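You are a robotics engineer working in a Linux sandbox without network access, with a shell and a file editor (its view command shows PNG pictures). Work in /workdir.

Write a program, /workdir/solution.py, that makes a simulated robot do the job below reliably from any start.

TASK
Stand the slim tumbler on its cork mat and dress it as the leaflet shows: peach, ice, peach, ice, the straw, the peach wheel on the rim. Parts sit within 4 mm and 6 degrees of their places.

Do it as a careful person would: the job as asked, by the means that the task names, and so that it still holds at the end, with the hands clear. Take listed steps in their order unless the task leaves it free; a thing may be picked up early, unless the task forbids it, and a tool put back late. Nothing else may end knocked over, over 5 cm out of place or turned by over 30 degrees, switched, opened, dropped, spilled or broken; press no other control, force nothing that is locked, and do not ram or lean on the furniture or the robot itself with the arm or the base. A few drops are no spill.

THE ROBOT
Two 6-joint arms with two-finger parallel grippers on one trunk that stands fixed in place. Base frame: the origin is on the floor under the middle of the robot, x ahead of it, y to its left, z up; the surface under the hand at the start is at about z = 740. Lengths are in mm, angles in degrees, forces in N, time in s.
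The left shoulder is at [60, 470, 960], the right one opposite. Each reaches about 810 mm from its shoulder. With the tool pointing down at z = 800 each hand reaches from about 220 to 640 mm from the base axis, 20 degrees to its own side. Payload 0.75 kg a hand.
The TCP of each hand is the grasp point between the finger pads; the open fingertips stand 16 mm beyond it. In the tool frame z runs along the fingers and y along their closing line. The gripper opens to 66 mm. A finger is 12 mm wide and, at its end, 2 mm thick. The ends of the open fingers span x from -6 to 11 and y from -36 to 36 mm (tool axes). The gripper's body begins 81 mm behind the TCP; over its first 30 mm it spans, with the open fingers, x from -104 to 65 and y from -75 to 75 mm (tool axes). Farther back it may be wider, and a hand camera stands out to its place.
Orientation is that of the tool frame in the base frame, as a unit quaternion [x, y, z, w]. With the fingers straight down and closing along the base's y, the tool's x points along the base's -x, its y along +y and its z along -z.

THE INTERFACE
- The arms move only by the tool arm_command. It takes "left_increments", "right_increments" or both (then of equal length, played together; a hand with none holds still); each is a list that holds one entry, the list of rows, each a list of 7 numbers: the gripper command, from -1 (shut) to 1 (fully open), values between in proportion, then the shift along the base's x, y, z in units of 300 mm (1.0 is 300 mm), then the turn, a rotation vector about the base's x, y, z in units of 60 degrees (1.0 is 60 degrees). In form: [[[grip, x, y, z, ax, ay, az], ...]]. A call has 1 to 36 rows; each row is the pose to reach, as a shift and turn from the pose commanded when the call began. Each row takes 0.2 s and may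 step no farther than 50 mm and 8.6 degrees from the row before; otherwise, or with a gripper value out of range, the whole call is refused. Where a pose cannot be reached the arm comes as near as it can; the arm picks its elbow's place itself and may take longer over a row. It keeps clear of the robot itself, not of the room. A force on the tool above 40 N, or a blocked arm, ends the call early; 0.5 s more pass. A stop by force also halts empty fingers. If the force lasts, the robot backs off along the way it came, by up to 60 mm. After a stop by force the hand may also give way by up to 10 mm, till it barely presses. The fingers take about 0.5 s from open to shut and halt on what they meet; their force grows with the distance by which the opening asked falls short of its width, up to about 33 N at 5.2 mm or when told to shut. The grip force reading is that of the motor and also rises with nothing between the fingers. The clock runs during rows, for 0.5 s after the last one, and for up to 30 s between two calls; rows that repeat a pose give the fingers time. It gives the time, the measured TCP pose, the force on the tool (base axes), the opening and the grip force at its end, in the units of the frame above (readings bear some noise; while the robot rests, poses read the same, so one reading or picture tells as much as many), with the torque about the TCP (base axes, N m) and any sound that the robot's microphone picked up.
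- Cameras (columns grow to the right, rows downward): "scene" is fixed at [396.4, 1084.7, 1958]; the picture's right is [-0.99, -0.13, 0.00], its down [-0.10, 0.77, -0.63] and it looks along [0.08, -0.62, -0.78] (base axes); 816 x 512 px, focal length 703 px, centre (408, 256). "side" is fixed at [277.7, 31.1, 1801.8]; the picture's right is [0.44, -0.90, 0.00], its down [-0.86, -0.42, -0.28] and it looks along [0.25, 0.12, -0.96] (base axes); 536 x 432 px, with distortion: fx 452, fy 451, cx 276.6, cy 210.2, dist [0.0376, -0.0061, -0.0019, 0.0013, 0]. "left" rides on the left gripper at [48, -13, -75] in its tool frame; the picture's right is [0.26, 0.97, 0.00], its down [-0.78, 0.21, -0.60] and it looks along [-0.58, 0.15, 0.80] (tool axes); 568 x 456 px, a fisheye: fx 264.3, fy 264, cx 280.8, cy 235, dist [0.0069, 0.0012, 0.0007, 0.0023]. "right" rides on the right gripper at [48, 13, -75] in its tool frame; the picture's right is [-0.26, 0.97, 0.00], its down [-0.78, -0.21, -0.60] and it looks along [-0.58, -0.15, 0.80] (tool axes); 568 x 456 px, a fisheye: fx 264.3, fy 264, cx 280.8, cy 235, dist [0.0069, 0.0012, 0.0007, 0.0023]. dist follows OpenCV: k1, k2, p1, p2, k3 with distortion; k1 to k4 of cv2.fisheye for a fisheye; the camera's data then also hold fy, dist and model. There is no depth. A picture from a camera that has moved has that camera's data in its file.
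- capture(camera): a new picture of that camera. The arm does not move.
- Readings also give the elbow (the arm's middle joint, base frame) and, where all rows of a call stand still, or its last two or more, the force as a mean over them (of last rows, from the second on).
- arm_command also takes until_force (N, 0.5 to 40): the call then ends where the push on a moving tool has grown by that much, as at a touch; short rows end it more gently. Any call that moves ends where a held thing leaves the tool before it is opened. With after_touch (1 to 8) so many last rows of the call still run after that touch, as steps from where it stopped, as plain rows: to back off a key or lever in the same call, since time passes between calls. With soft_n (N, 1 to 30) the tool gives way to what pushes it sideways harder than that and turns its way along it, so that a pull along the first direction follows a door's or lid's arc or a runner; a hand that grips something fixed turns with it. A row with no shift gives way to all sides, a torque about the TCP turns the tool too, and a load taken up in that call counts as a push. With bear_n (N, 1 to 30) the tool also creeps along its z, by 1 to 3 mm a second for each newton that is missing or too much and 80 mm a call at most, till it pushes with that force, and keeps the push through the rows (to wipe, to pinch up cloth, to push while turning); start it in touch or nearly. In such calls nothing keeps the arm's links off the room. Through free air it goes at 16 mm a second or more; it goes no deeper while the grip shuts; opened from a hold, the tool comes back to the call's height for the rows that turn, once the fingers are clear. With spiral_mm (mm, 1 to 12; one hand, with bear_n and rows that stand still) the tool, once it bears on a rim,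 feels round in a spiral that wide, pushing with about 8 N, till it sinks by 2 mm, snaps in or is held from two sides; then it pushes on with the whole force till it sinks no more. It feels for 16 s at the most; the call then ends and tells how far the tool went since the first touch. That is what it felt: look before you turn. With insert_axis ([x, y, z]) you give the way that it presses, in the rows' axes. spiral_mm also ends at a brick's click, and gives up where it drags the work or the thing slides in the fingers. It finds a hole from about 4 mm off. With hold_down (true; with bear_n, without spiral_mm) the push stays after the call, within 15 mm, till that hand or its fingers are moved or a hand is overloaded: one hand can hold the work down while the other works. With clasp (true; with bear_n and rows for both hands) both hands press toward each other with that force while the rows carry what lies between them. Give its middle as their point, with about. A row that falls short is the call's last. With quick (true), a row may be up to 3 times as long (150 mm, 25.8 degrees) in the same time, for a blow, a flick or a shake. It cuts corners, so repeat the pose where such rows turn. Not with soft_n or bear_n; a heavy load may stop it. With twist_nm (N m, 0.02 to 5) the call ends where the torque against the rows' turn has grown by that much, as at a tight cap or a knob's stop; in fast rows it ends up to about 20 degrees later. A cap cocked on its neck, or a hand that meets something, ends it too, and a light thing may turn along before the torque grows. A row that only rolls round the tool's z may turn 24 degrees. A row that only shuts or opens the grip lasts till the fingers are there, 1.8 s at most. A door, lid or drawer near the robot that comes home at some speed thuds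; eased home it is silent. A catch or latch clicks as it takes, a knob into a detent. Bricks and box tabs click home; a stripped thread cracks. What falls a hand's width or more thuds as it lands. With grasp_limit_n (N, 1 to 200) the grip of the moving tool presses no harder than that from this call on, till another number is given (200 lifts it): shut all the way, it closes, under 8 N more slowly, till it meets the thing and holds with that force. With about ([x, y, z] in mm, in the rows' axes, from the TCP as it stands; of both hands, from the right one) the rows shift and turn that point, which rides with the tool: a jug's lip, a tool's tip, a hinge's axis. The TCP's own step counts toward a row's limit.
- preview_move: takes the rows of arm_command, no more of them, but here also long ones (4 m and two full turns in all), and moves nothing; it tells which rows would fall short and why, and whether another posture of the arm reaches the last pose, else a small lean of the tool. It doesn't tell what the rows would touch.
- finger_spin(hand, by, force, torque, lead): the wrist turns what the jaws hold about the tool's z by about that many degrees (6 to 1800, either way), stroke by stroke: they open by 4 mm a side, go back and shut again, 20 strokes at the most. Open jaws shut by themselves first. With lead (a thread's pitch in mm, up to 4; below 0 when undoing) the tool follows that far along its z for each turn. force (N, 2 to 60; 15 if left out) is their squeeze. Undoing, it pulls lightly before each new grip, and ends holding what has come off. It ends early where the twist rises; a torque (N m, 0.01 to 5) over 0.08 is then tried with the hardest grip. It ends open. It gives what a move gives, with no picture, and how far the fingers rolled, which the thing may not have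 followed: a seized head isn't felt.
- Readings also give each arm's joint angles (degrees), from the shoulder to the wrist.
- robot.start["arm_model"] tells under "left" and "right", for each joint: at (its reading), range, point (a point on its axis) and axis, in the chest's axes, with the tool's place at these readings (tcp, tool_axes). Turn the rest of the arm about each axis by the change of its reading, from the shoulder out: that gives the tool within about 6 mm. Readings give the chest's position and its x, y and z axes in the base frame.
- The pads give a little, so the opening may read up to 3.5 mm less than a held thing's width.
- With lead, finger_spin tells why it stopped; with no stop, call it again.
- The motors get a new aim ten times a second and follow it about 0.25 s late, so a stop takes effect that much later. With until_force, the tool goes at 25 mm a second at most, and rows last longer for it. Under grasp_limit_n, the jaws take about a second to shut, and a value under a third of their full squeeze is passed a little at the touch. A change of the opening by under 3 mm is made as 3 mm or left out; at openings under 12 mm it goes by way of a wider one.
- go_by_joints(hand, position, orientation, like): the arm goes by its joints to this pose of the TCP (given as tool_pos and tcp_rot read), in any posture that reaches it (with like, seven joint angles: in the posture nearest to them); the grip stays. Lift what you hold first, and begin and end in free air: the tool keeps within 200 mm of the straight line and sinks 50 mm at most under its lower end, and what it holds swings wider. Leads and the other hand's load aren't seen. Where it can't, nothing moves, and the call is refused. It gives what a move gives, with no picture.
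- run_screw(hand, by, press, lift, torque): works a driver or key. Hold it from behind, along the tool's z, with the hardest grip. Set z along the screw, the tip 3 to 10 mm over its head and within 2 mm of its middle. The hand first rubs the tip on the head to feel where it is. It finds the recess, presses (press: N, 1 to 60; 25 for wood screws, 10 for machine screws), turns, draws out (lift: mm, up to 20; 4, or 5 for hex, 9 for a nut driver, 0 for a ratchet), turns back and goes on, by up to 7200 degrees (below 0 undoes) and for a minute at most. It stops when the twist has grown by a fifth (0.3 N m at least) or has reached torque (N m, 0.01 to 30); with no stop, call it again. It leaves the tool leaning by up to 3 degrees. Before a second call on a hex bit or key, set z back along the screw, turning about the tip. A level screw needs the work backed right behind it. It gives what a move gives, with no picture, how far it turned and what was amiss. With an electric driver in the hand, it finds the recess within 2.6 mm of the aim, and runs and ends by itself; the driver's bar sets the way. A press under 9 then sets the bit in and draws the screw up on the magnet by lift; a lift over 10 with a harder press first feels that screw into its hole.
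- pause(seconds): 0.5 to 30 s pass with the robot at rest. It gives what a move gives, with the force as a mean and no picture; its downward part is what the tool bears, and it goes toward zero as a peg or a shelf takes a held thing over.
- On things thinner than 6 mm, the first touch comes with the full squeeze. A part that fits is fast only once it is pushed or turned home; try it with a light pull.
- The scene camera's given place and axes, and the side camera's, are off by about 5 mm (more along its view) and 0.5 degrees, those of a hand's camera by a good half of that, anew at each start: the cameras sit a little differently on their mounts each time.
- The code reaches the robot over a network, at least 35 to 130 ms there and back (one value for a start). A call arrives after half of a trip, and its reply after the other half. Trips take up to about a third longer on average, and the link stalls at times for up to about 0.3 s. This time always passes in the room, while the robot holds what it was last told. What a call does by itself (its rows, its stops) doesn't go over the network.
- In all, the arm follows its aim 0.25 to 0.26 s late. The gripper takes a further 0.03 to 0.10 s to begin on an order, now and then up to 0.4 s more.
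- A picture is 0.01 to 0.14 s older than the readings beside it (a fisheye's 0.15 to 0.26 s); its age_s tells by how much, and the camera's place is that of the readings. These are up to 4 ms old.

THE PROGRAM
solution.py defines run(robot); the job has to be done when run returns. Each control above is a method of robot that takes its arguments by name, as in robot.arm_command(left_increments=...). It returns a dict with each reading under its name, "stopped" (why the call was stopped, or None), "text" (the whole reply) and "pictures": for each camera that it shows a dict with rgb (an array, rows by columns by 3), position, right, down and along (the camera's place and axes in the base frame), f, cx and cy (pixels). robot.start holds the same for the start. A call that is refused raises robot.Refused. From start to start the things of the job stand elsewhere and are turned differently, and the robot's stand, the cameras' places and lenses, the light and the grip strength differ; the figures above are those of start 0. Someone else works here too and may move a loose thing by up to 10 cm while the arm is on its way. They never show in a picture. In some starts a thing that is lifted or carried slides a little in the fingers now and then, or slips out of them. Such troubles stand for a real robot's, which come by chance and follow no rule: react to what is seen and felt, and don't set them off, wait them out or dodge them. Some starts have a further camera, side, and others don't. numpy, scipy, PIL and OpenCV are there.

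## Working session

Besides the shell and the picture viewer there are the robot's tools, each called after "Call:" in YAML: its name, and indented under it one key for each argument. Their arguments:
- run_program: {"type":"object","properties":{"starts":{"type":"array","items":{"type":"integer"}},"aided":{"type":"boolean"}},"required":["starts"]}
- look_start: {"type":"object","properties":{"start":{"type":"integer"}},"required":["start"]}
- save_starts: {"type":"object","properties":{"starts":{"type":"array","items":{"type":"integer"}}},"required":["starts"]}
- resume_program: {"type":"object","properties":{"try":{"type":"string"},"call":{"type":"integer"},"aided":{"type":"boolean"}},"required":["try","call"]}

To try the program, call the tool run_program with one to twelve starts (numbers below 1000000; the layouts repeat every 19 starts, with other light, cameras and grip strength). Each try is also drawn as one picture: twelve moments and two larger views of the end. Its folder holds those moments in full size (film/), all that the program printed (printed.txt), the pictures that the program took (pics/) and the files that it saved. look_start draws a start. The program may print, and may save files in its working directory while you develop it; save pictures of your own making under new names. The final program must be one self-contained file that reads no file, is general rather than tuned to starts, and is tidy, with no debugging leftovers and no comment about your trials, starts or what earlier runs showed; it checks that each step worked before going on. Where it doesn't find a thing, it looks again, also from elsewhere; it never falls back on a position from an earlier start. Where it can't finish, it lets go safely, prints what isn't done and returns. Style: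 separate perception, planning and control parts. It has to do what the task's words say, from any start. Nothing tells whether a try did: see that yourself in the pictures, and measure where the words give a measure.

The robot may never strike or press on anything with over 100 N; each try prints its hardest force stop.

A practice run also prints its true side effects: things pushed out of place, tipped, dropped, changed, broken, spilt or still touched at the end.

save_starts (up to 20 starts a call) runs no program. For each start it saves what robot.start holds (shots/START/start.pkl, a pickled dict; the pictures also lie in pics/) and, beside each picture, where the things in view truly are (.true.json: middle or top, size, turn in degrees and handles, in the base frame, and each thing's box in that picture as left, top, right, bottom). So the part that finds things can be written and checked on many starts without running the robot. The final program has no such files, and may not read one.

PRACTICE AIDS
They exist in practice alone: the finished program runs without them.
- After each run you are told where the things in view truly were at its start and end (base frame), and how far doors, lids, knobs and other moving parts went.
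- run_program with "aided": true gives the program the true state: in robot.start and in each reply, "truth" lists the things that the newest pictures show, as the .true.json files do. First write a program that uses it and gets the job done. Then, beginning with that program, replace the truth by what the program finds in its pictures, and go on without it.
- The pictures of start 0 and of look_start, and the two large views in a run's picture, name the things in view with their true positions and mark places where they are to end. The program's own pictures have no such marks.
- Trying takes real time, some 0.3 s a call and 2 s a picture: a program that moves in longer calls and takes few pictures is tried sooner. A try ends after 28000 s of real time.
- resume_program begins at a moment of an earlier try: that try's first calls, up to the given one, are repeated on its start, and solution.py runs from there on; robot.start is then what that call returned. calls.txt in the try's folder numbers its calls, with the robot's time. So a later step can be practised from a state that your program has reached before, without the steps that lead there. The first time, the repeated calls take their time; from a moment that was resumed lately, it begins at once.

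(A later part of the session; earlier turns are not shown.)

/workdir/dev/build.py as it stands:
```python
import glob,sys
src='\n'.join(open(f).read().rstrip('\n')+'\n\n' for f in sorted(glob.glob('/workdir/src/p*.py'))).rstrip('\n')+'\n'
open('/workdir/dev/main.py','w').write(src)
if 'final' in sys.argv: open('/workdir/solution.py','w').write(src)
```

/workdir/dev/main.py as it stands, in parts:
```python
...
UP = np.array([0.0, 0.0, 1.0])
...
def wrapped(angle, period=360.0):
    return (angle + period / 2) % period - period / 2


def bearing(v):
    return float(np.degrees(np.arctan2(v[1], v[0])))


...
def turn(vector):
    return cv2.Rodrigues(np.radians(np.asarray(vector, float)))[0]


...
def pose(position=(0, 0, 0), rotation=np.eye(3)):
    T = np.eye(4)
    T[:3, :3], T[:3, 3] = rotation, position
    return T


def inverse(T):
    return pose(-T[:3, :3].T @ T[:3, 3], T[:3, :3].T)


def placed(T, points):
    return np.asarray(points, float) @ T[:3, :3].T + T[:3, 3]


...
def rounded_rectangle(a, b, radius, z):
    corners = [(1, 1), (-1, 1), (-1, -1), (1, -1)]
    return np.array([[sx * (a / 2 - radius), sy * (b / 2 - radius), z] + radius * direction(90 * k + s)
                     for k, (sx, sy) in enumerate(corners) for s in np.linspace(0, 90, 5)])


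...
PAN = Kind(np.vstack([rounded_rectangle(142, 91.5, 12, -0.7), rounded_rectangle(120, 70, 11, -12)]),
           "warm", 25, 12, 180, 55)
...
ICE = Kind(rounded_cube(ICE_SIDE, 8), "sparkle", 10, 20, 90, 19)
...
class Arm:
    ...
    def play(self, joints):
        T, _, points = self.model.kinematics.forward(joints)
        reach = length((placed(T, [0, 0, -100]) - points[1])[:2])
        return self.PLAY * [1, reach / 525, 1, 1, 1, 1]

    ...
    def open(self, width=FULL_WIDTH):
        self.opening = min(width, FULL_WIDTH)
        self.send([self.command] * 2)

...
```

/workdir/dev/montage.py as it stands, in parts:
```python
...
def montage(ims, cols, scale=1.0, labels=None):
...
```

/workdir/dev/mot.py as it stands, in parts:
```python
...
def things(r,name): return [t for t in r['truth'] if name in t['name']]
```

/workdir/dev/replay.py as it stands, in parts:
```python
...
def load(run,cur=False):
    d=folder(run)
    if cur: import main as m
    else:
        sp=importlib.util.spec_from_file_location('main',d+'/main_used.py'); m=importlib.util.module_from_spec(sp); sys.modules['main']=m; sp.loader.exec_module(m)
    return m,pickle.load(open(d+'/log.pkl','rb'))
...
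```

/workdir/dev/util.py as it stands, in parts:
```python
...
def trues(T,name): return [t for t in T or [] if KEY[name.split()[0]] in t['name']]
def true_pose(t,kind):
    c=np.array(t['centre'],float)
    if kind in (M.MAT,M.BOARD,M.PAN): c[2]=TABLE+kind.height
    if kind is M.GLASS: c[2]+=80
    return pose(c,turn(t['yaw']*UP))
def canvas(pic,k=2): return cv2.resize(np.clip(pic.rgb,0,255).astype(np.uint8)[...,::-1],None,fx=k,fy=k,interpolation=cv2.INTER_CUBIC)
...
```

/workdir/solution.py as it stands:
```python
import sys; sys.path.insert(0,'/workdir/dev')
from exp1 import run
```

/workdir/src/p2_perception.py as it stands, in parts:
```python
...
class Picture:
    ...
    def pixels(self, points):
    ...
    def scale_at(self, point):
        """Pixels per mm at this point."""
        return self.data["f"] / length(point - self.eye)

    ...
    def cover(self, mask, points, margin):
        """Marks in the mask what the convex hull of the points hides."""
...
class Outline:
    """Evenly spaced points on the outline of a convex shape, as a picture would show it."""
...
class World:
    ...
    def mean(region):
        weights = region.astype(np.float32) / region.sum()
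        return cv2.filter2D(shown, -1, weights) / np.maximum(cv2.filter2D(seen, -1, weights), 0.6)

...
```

```bash
cd /workdir && ls runs/00[2-5]*/pics | head -120 | tr '\n' ' '; ls runs
```

```text
runs/002_start11/pics: 000_left.json 000_left.png 000_right.json 000_right.png 000_scene.json 000_scene.png 000_side.json 000_side.png  runs/003_start1/pics: 000_left.json 000_left.png 000_right.json 000_right.png 000_scene.json 000_scene.png 000_side.json 000_side.png 035_left.json 035_left.png 038_left.json 038_left.png 039_right.json 039_right.png 043_left.json 043_left.png 044_right.json 044_right.png 047_left.json 047_left.png 048_right.json 048_right.png 052_left.json 052_left.png 053_right.json 053_right.png  runs/004_start1/pics: 000_left.json 000_left.png 000_right.json 000_right.png 000_scene.json 000_scene.png 000_side.json 000_side.png 005_left.json 005_left.png 006_scene.json 006_scene.png 007_side.json 007_side.png 009_left.json 009_left.png 011_left.json 011_left.png 014_left.json 014_left.png 016_left.json 016_left.png 019_left.json 019_left.png 021_left.json 021_left.png 023_left.json 023_left.png 026_left.json 026_left.png 028_left.json 028_left.png 030_left.json 030_left.png 033_left.json 033_left.png 035_left.json 035_left.png 038_left.json 038_left.png 040_left.json 040_left.png 042_left.json 042_left.png 045_left.json 045_left.png 047_left.json 047_left.png 049_left.json 049_left.png 052_left.json 052_left.png 054_left.json 054_left.png 056_left.json 056_left.png 059_left.json 059_left.png 061_left.json 061_left.png 063_left.json 063_left.png 066_left.json 066_left.png 068_left.json 068_left.png 071_left.json 071_left.png 073_left.json 073_left.png 076_left.json 076_left.png 078_left.json 078_left.png 082_right.json 082_right.png 084_right.json 084_right.png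 087_right.json 087_right.png 089_right.json 002_start11
003_start1
004_start1
005_start7
006_start2
007_start0
007_start1
007_start3
007_start4
007_start5
007_start6
008_start4
009_start4
010_start12
011_start12
```

```bash
cd /workdir && cat dev/montage.py dev/geo.py dev/exp1.py
```

```text
import sys, cv2, numpy as np
def montage(ims, cols, scale=1.0, labels=None):
    ims=[cv2.resize(i,None,fx=scale,fy=scale,interpolation=cv2.INTER_AREA if scale<1 else cv2.INTER_CUBIC) for i in ims]
    h=max(i.shape[0] for i in ims); w=max(i.shape[1] for i in ims)
    rows=(len(ims)+cols-1)//cols
    out=np.zeros((rows*h,cols*w,3),np.uint8)
    for k,i in enumerate(ims):
        y,x=(k//cols)*h,(k%cols)*w
        out[y:y+i.shape[0],x:x+i.shape[1]]=i
        if labels: cv2.putText(out,str(labels[k]),(x+4,y+16),cv2.FONT_HERSHEY_SIMPLEX,0.5,(0,0,255),1,cv2.LINE_AA)
    return out
if __name__=='__main__':
    o,cols,scale=sys.argv[1],int(sys.argv[2]),float(sys.argv[3]); fs=sys.argv[4:]
    cv2.imwrite(o,montage([cv2.imread(f) for f in fs],cols,scale,[ '/'.join(f.split('/')[-3:]).replace('/pics','') for f in fs]))
import numpy as np, cv2, json, pickle, glob
from scipy.spatial.transform import Rotation as Rot
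def unit(v): v=np.asarray(v,float); return v/np.linalg.norm(v,axis=-1,keepdims=True)
def ortho(R):
    u,_,vt=np.linalg.svd(R); return u@vt
class Cam:
    def __init__(s,d):
        s.p=np.array(d['position'],float); s.R=ortho(np.array([d['right'],d['down'],d['along']],float).T)
        s.fx=d['f']; s.fy=d.get('fy',d['f']); s.cx=d['cx']; s.cy=d['cy']; s.model=d.get('model'); s.dist=np.array(d.get('dist',[0]*5),float)
    def pix(s,q):
        q=np.asarray(q,float); x,y,z=q[...,0],q[...,1],q[...,2]
        if s.model=='fisheye':
            r=np.hypot(x,y)+1e-12; t=np.arctan2(r,z); k=s.dist; t2=t*t
            d=t*(1+t2*(k[0]+t2*(k[1]+t2*(k[2]+t2*k[3]))))/r; a,b=x*d,y*d
        else:
            a,b=x/z,y/z; k1,k2,p1,p2,k3=s.dist; r2=a*a+b*b; g=1+r2*(k1+r2*(k2+r2*k3))
            a,b=a*g+2*p1*a*b+p2*(r2+2*a*a), b*g+p1*(r2+2*b*b)+2*p2*a*b
        return np.stack([s.fx*a+s.cx,s.fy*b+s.cy],-1)
    def proj(s,P): return s.pix((np.asarray(P,float)-s.p)@s.R)
    def cray(s,uv):
        uv=np.asarray(uv,float); a=(uv[...,0]-s.cx)/s.fx; b=(uv[...,1]-s.cy)/s.fy
        if s.model=='fisheye':
            d=np.hypot(a,b)+1e-12; t=d.copy(); k=s.dist
            for _ in range(8):
                t2=t*t; t=d/(1+t2*(k[0]+t2*(k[1]+t2*(k[2]+t2*k[3]))))
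            return np.stack([a/d*np.sin(t),b/d*np.sin(t),np.cos(t)],-1)
        k1,k2,p1,p2,k3=s.dist; x,y=a.copy(),b.copy()
        for _ in range(8):
            r2=x*x+y*y; g=1+r2*(k1+r2*(k2+r2*k3))
            x,y=(a-2*p1*x*y-p2*(r2+2*x*x))/g,(b-p1*(r2+2*y*y)-2*p2*x*y)/g
        return unit(np.stack([x,y,np.ones_like(x)],-1))
    def ray(s,uv): return s.cray(uv)@s.R.T
    def plane(s,uv,z):
        d=s.ray(uv); return s.p+d*((z-s.p[2])/d[...,2])[...,None]
def load_start(n): return pickle.load(open(f'/workdir/shots/{n}/start.pkl','rb'))
def truth(n):
    T={}
    for f in sorted(glob.glob(f'/workdir/shots/{n}/pics/*.true.json')):
        for t in json.load(open(f))['things']: T[(t['name'],tuple(t['centre']))]=t
    return list(T.values())
import harness
from main import *
import main as M
res={}
def entry(robot):
    job=Job(robot); job.survey(); W=job.world; arm=job.left; eyes=job.eyes; th=job.things['peach 1']
    def tr(key,near):
        T=[t for t in robot.capture(camera='left')['truth'] if key in t['name']]; return min(T,key=lambda t:length(np.array(t['centre'])-near))
    spot=np.array([490,400,TABLE+14.3])
    if length(job.place_of(job.mat)[:2]-spot[:2])<130: spot=job.place_of(job.mat)*[1,1,0]+[-105,-15,TABLE+14.3]
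    off=job.place_of(th)-tr('piece',job.place_of(th))['centre']; off[2]=0
    conds=[(18,0,4,5,4),(18,0,4,2,3.2),(0,0,4,5,4),(18,0,9,3,4)] or [(0,0,4,5,14),(0,3,4,5,14),(0,-3,4,5,14),(0,0,-3,5,14),(0,0,4,5,40),(0,0,4,2,14),(18,3,4,5,14),(18,6,4,5,14),(18,0,-3,5,14),(18,0,4,5,40)]
    for rep in range(7):
      for lean,dx,dz,force,op in conds:
        def choose():
            T=W.where(th); p=T[:3,3]
            return arm.plan.choose([(0,hand_at(p+dz*UP-dx*direction(h),h,lean)) for q in (0,90,180,270) for h in [bearing(T[:3,0])+q]],44,[th])
        job.take(arm,th,choose,14-dz,force,44); arm.rise(30)
        G=hand_at(spot+(140+dz)*UP,arm.plan.outward(spot),lean); arm.travel(shifted(G,15*UP)); arm.slide(G,8); arm.settle(G)
        eyes.look('left'); a=tr('piece',job.place_of(th)-off); c=np.array(a['centre']); rel=placed(inverse(arm.tool),c+off)
        arm.open(arm.width+op); th.pose=th.holder=None; arm.open()
        arm.travel(job.view_pose(arm,spot,200)); b=tr('piece',c*[1,1,0]+[0,0,755]); d=np.array(b['centre'])-c; h=arm.plan.outward(spot)
        res.setdefault((lean,dx,dz,force,op),[]).append('%d>%d %+d (%.0f,%.0f)'%(a['tilt'],b['tilt'],wrapped(b['yaw']-a['yaw']),d@direction(h),d@direction(h+90)))
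        eyes.look('left')
        if not eyes.spot(eyes.picture,th,z=b['centre'][2],area=around(np.array(b['centre'])+off,20)):
            arm.travel(job.view_pose(arm,np.array(b['centre']),120)); eyes.look('left'); assert eyes.spot(eyes.picture,th,z=b['centre'][2],area=around(np.array(b['centre'])+off,20))
def run(robot):
    harness.QUIET=True; harness.run(robot,entry)
    for k,v in res.items(): print(k,' | '.join(v))
```

```bash
cd /workdir && ls runs/005_start7/pics | grep png | tr '\n' ' '; echo; ls runs/004_start1/pics | grep png | tr '\n' ' '; python dev/montage.py tmp/a.png 6 0.45 runs/004_start1/pics/0[4-9]*png runs/004_start1/pics/1*png 2>/dev/null; python -c "
import cv2; print(cv2.imread('/workdir/tmp/a.png').shape)"
```

```text
000_left.png 000_right.png 000_scene.png 000_side.png 006_left.png 008_left.png 010_left.png 012_left.png 015_left.png 017_left.png 019_left.png 022_left.png 024_left.png 026_left.png 028_left.png 031_left.png 033_left.png 035_left.png 037_left.png 040_left.png 042_left.png 044_left.png 046_left.png 049_left.png 051_left.png 053_left.png 055_left.png 058_left.png 060_left.png 062_left.png 064_left.png 067_left.png 069_left.png 071_left.png 073_left.png 076_left.png 078_left.png 080_left.png 082_left.png 085_left.png 087_left.png 089_left.png 091_left.png 094_left.png 096_left.png 098_left.png 100_left.png 103_left.png 105_left.png 107_left.png 109_left.png 112_left.png 114_left.png 116_left.png 118_left.png 121_left.png 123_left.png 125_left.png 127_left.png 130_left.png 132_left.png 134_left.png 136_left.png 139_left.png 141_left.png 143_left.png 145_left.png 148_left.png 150_left.png 152_left.png 154_left.png 157_left.png 159_left.png 161_left.png 163_left.png 166_left.png 168_left.png 170_left.png 172_left.png 175_left.png 177_left.png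 179_left.png 181_left.png 183_left.png 186_left.png 188_left.png 190_left.png 192_left.png 194_left.png 197_left.png 199_left.png 201_left.png 203_left.png 205_left.png 208_left.png 210_left.png 212_left.png 214_left.png 216_left.png 218_left.png 221_left.png 223_left.png 225_left.png 227_left.png 229_left.png 232_left.png 234_left.png 236_left.png 238_left.png 240_left.png 242_left.png 245_left.png 247_left.png 249_left.png 251_left.png 253_left.png 255_left.png 258_left.png 260_left.png 262_left.png 264_left.png 266_left.png 268_left.png 270_left.png 273_left.png 275_left.png 277_left.png 279_left.png 281_left.png 283_left.png 
000_left.png 000_right.png 000_scene.png 000_side.png 005_left.png 006_scene.png 007_side.png 009_left.png 011_left.png 014_left.png 016_left.png 019_left.png 021_left.png 023_left.png 026_left.png 028_left.png 030_left.png 033_left.png 035_left.png 038_left.png 040_left.png 042_left.png 045_left.png 047_left.png 049_left.png 052_left.png 054_left.png 056_left.png 059_left.png 061_left.png 063_left.png 066_left.png 068_left.png 071_left.png 073_left.png 076_left.png 078_left.png 082_right.png 084_right.png 087_right.png 089_right.png (1200, 1700, 3)
```

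View /workdir/tmp/a.png

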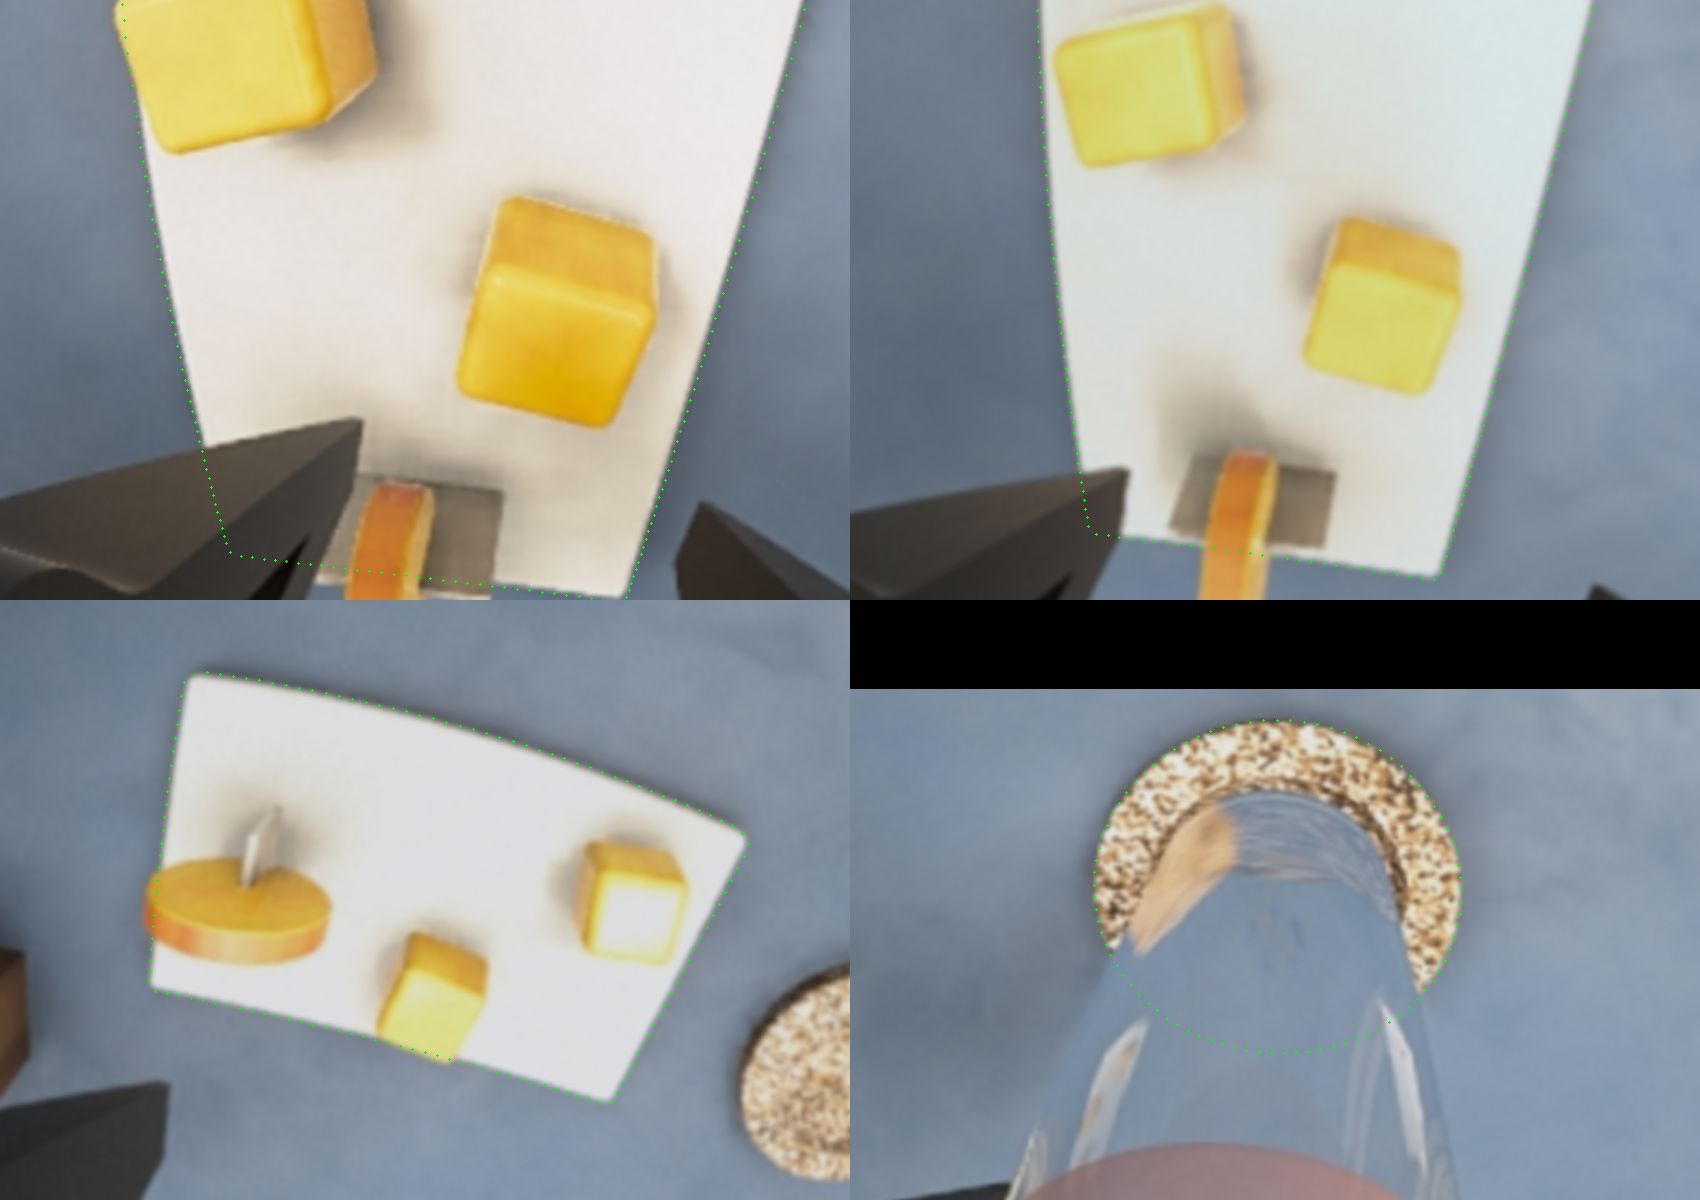

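```bash
cd /workdir && python dev/montage.py tmp/a.png 7 0.42 runs/004_start1/pics/0*left.png runs/004_start1/pics/0*right.png; python -c "
import cv2; print(cv2.imread('/workdir/tmp/a.png').shape)"
```

```text
(1152, 1673, 3)
```

View /workdir/tmp/a.png

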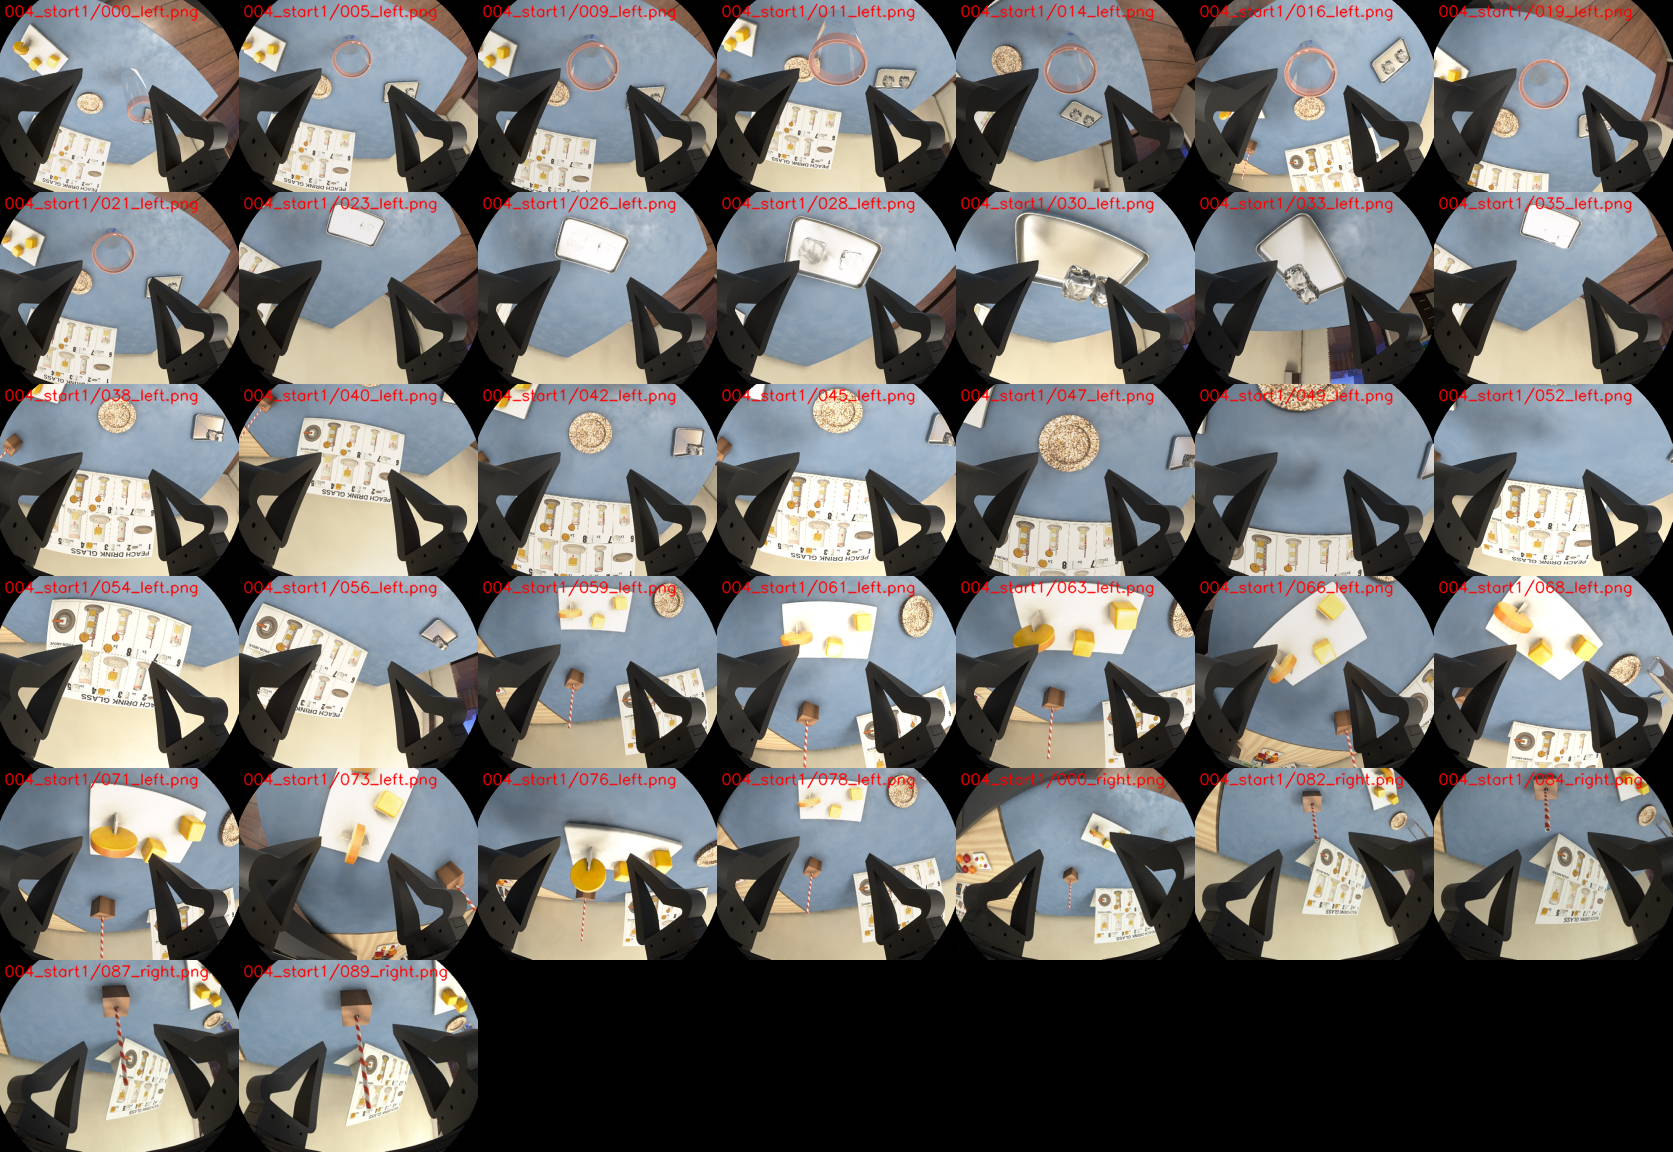

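```bash
cd /workdir && python -c "
import cv2,numpy as np
a=cv2.imread('runs/004_start1/pics/054_left.png')[40:290,100:470]; b=cv2.imread('runs/004_start1/pics/052_left.png')[215:456,130:500]
f=lambda i:cv2.resize(cv2.rotate(i,cv2.ROTATE_180),None,fx=3.2,fy=3.2,interpolation=cv2.INTER_LANCZOS4)
cv2.imwrite('tmp/a.png',np.vstack([f(a)[200:],f(b)[150:]]))"
```

```text
(no output)
```

View /workdir/tmp/a.png

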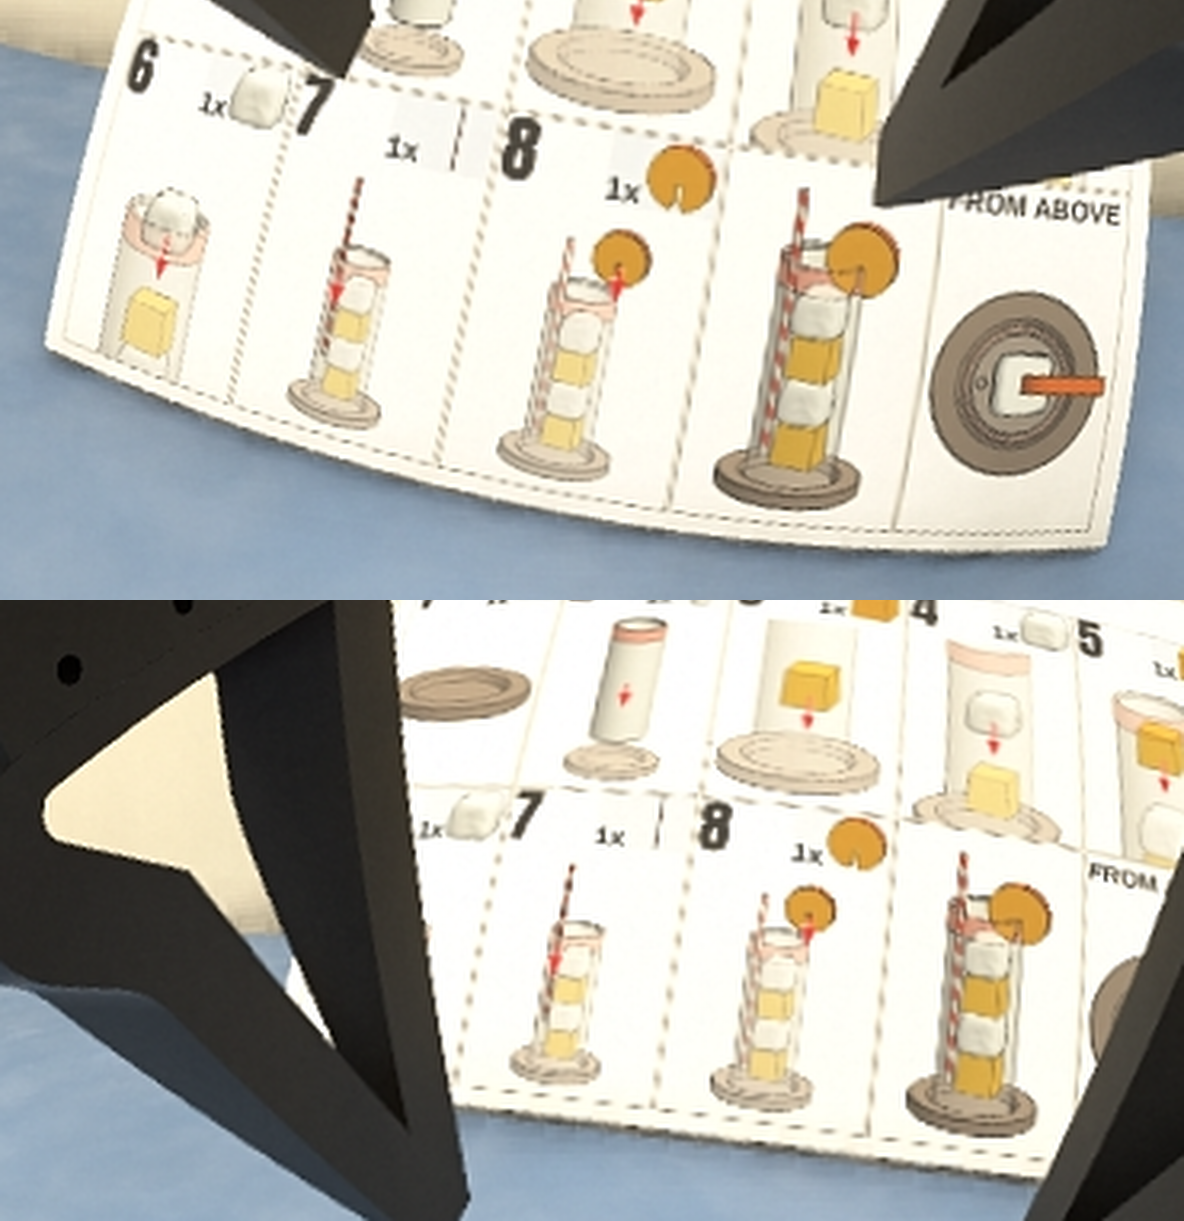

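```bash
cd /workdir && python dev/build.py && cd dev && cat > ice1.py <<'E'
from replay import *
import pickle
D=[]
for run in ['7/0','7/1','7/3','7/4','7/6','6']:
    m,S,log=play(run,True)
    print(run,len(S))
    D.append((run,S))
import main
for run,S in D:
    for s in S[-5:]:
        for w in (s['before'],s['after']):
            for t in w.things.values(): t.kind=None
pickle.dump([(run,S[-5:]) for run,S in D],open('../tmp/ice.pkl','wb'))
E
time python ice1.py
```

```text
7/0 35
7/1 35
7/3 35
7/4 35
7/6 35
6 20
real	0m41.574s
user	0m38.812s
sys	0m2.688s
```

```bash
cd /workdir/dev && cat > ice2.py <<'E'
from util import *
D=pickle.load(open('../tmp/ice.pkl','rb'))
ims=[]
for run,S in D[:5]:
    for s in S:
        W=s['after']; p=s['pic']; pan=W.things['pan']
        tp=true_pose(trues(s['truth'],'pan')[0],PAN); G=pan.pose@inverse(tp)
        yaw=wrapped(bearing(G[:3,0]),180); 
        if abs(wrapped(bearing(G[:3,0])))>90: G=pan.pose@pose((0,0,0),turn(180*UP))@inverse(tp)
        z=330/(170*p.scale_at(pan.pose[:3,3]))
        im=canvas(p,z)
        for t in trues(s['truth'],'ice'):
            T=G@true_pose(t,ICE); o=Outline(p,placed(T,ICE.shape),6)
            for u in o.uv: cv2.circle(im,tuple(((u+.5)*z-.5).round().astype(int)),0,(0,0,255),-1)
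        u=(p.pixels(pan.pose[:3,3]+10*UP)*z).astype(int)
        im=cv2.copyMakeBorder(im,120,120,170,170,0); ims.append(im[u[1]:u[1]+240,u[0]:u[0]+340])
    s=S[0]; tp=true_pose(trues(s['truth'],'pan')[0],PAN)
    print(run,[(placed(inverse(tp),t['centre']).round(0).tolist(),wrapped(t['yaw']-bearing(tp[:3,0]))) for t in trues(s['truth'],'ice')])
cv2.imwrite('../tmp/a.png',montage(ims,5,1))
E
python ice2.py
```

```text
7/0 [([-29.0, -2.0, 8.0], 8.0), ([31.0, -3.0, 8.0], -6.0)]
7/1 [([-28.0, -3.0, 8.0], 8.0), ([32.0, -3.0, 8.0], -6.0)]
7/3 [([-29.0, -2.0, 8.0], 8.0), ([31.0, -3.0, 8.0], -6.0)]
7/4 [([-28.0, -1.0, 8.0], 8.0), ([30.0, -2.0, 8.0], -6.0)]
7/6 [([-28.0, -1.0, 8.0], 8.0), ([31.0, -2.0, 8.0], -6.0)]
```

View /workdir/tmp/a.png

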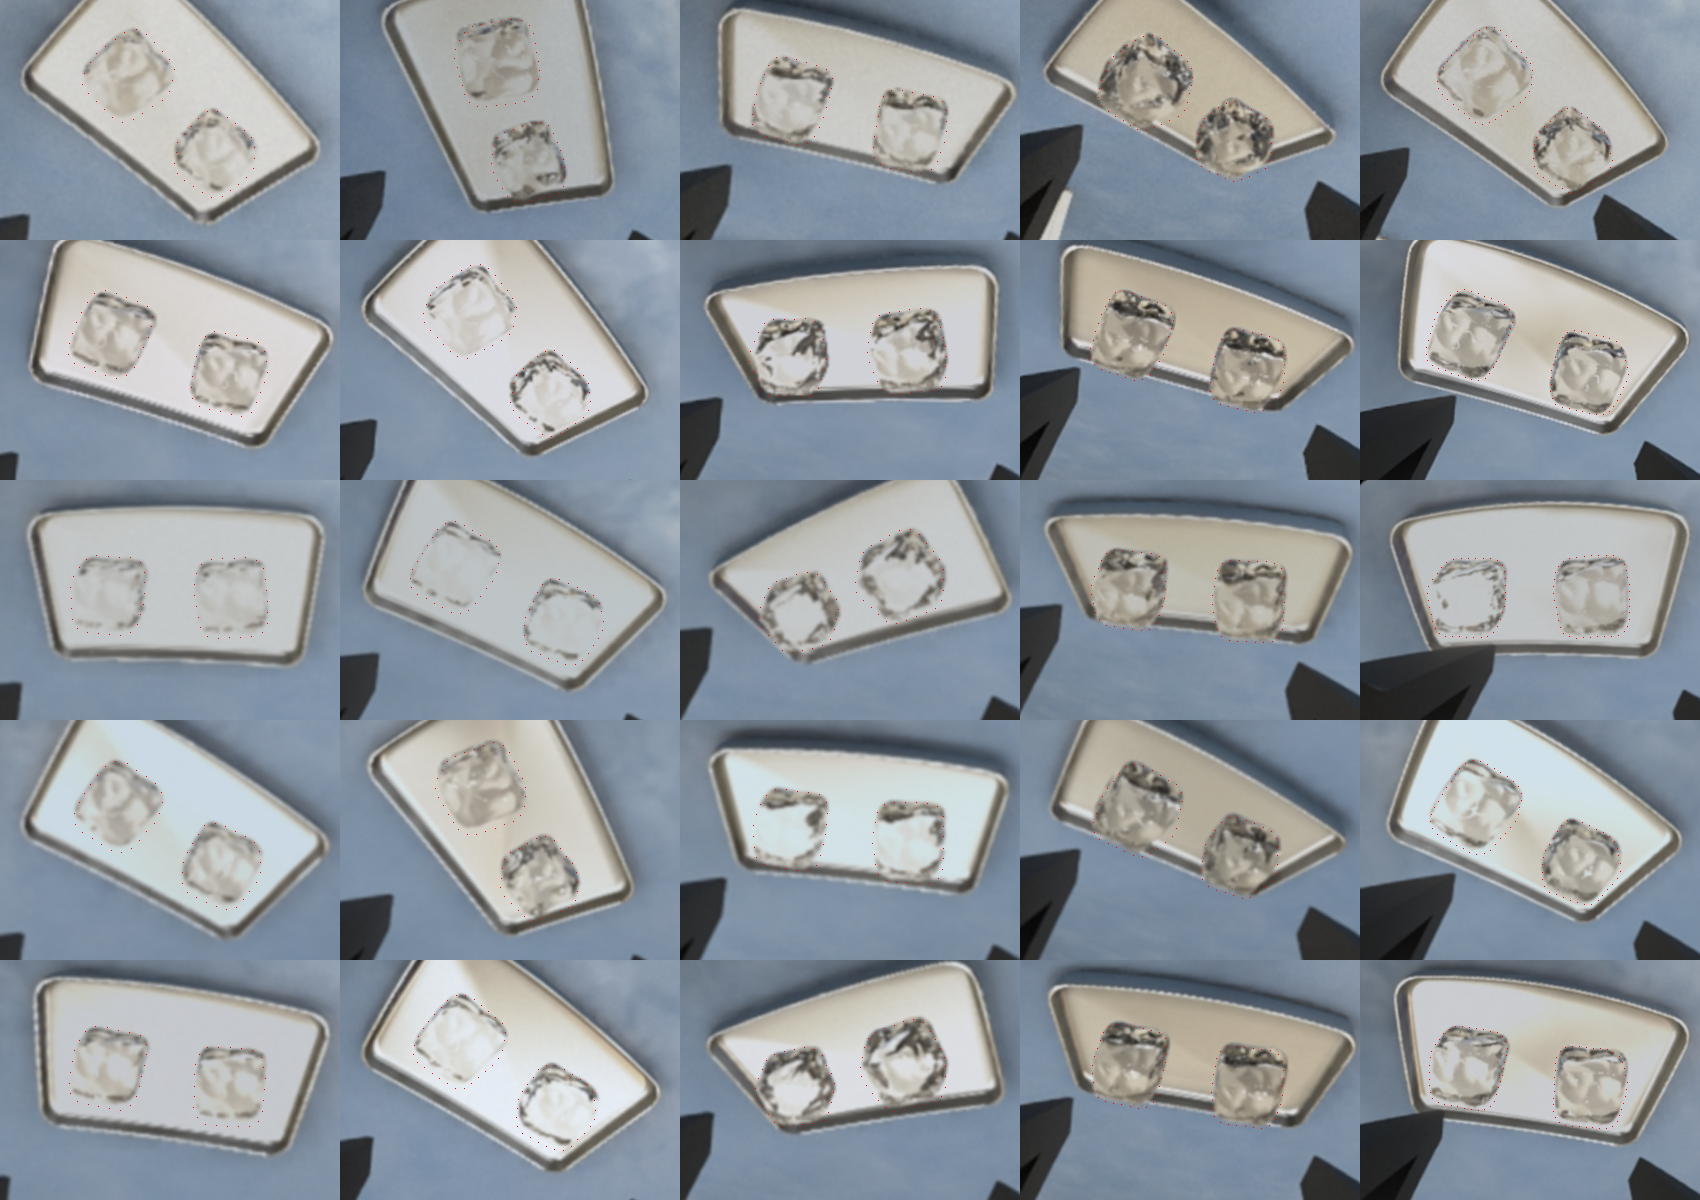

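```bash
cd /workdir/dev && cat > ice3.py <<'E'
from util import *
D=pickle.load(open('../tmp/ice.pkl','rb'))
def disc(r): r=max(1,int(round(r))); return cv2.getStructuringElement(cv2.MORPH_ELLIPSE,(2*r+1,2*r+1))
def frost(p,scale,mask=None):
    g=p.rgb.mean(2)
    m=np.hypot(cv2.Sobel(g,-1,1,0),cv2.Sobel(g,-1,0,1))/8
    m=np.clip((m-1.0)/2.5,0,1)
    if mask is not None: m=m*(mask==0)
    m=cv2.morphologyEx(m,cv2.MORPH_CLOSE,disc(5*scale))
    return m
ims=[]
for run,S in D[:5]:
    for s in S:
        W=s['after']; p=s['pic']; pan=W.things['pan']; sc=p.scale_at(pan.pose[:3,3])
        z=330/(170*sc)
        mask=np.zeros_like(p.blind); p.cover(mask,placed(pan.pose,rounded_rectangle(116,66,10,-11)),0)
        im=cv2.resize((frost(p,sc,1-mask)*200+mask*55).astype(np.uint8),None,fx=z,fy=z); im=cv2.cvtColor(im,cv2.COLOR_GRAY2BGR)
        im=cv2.resize((frost(p,sc)*200+mask*55).astype(np.uint8),None,fx=z,fy=z); im=cv2.cvtColor(im,cv2.COLOR_GRAY2BGR)
        u=(p.pixels(pan.pose[:3,3]+10*UP)*z).astype(int)
        im=cv2.copyMakeBorder(im,120,120,170,170,0); ims.append(im[u[1]:u[1]+240,u[0]:u[0]+340])
cv2.imwrite('../tmp/a.png',montage(ims,5,0.8))
E
python ice3.py
```

```text
(no output)
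```

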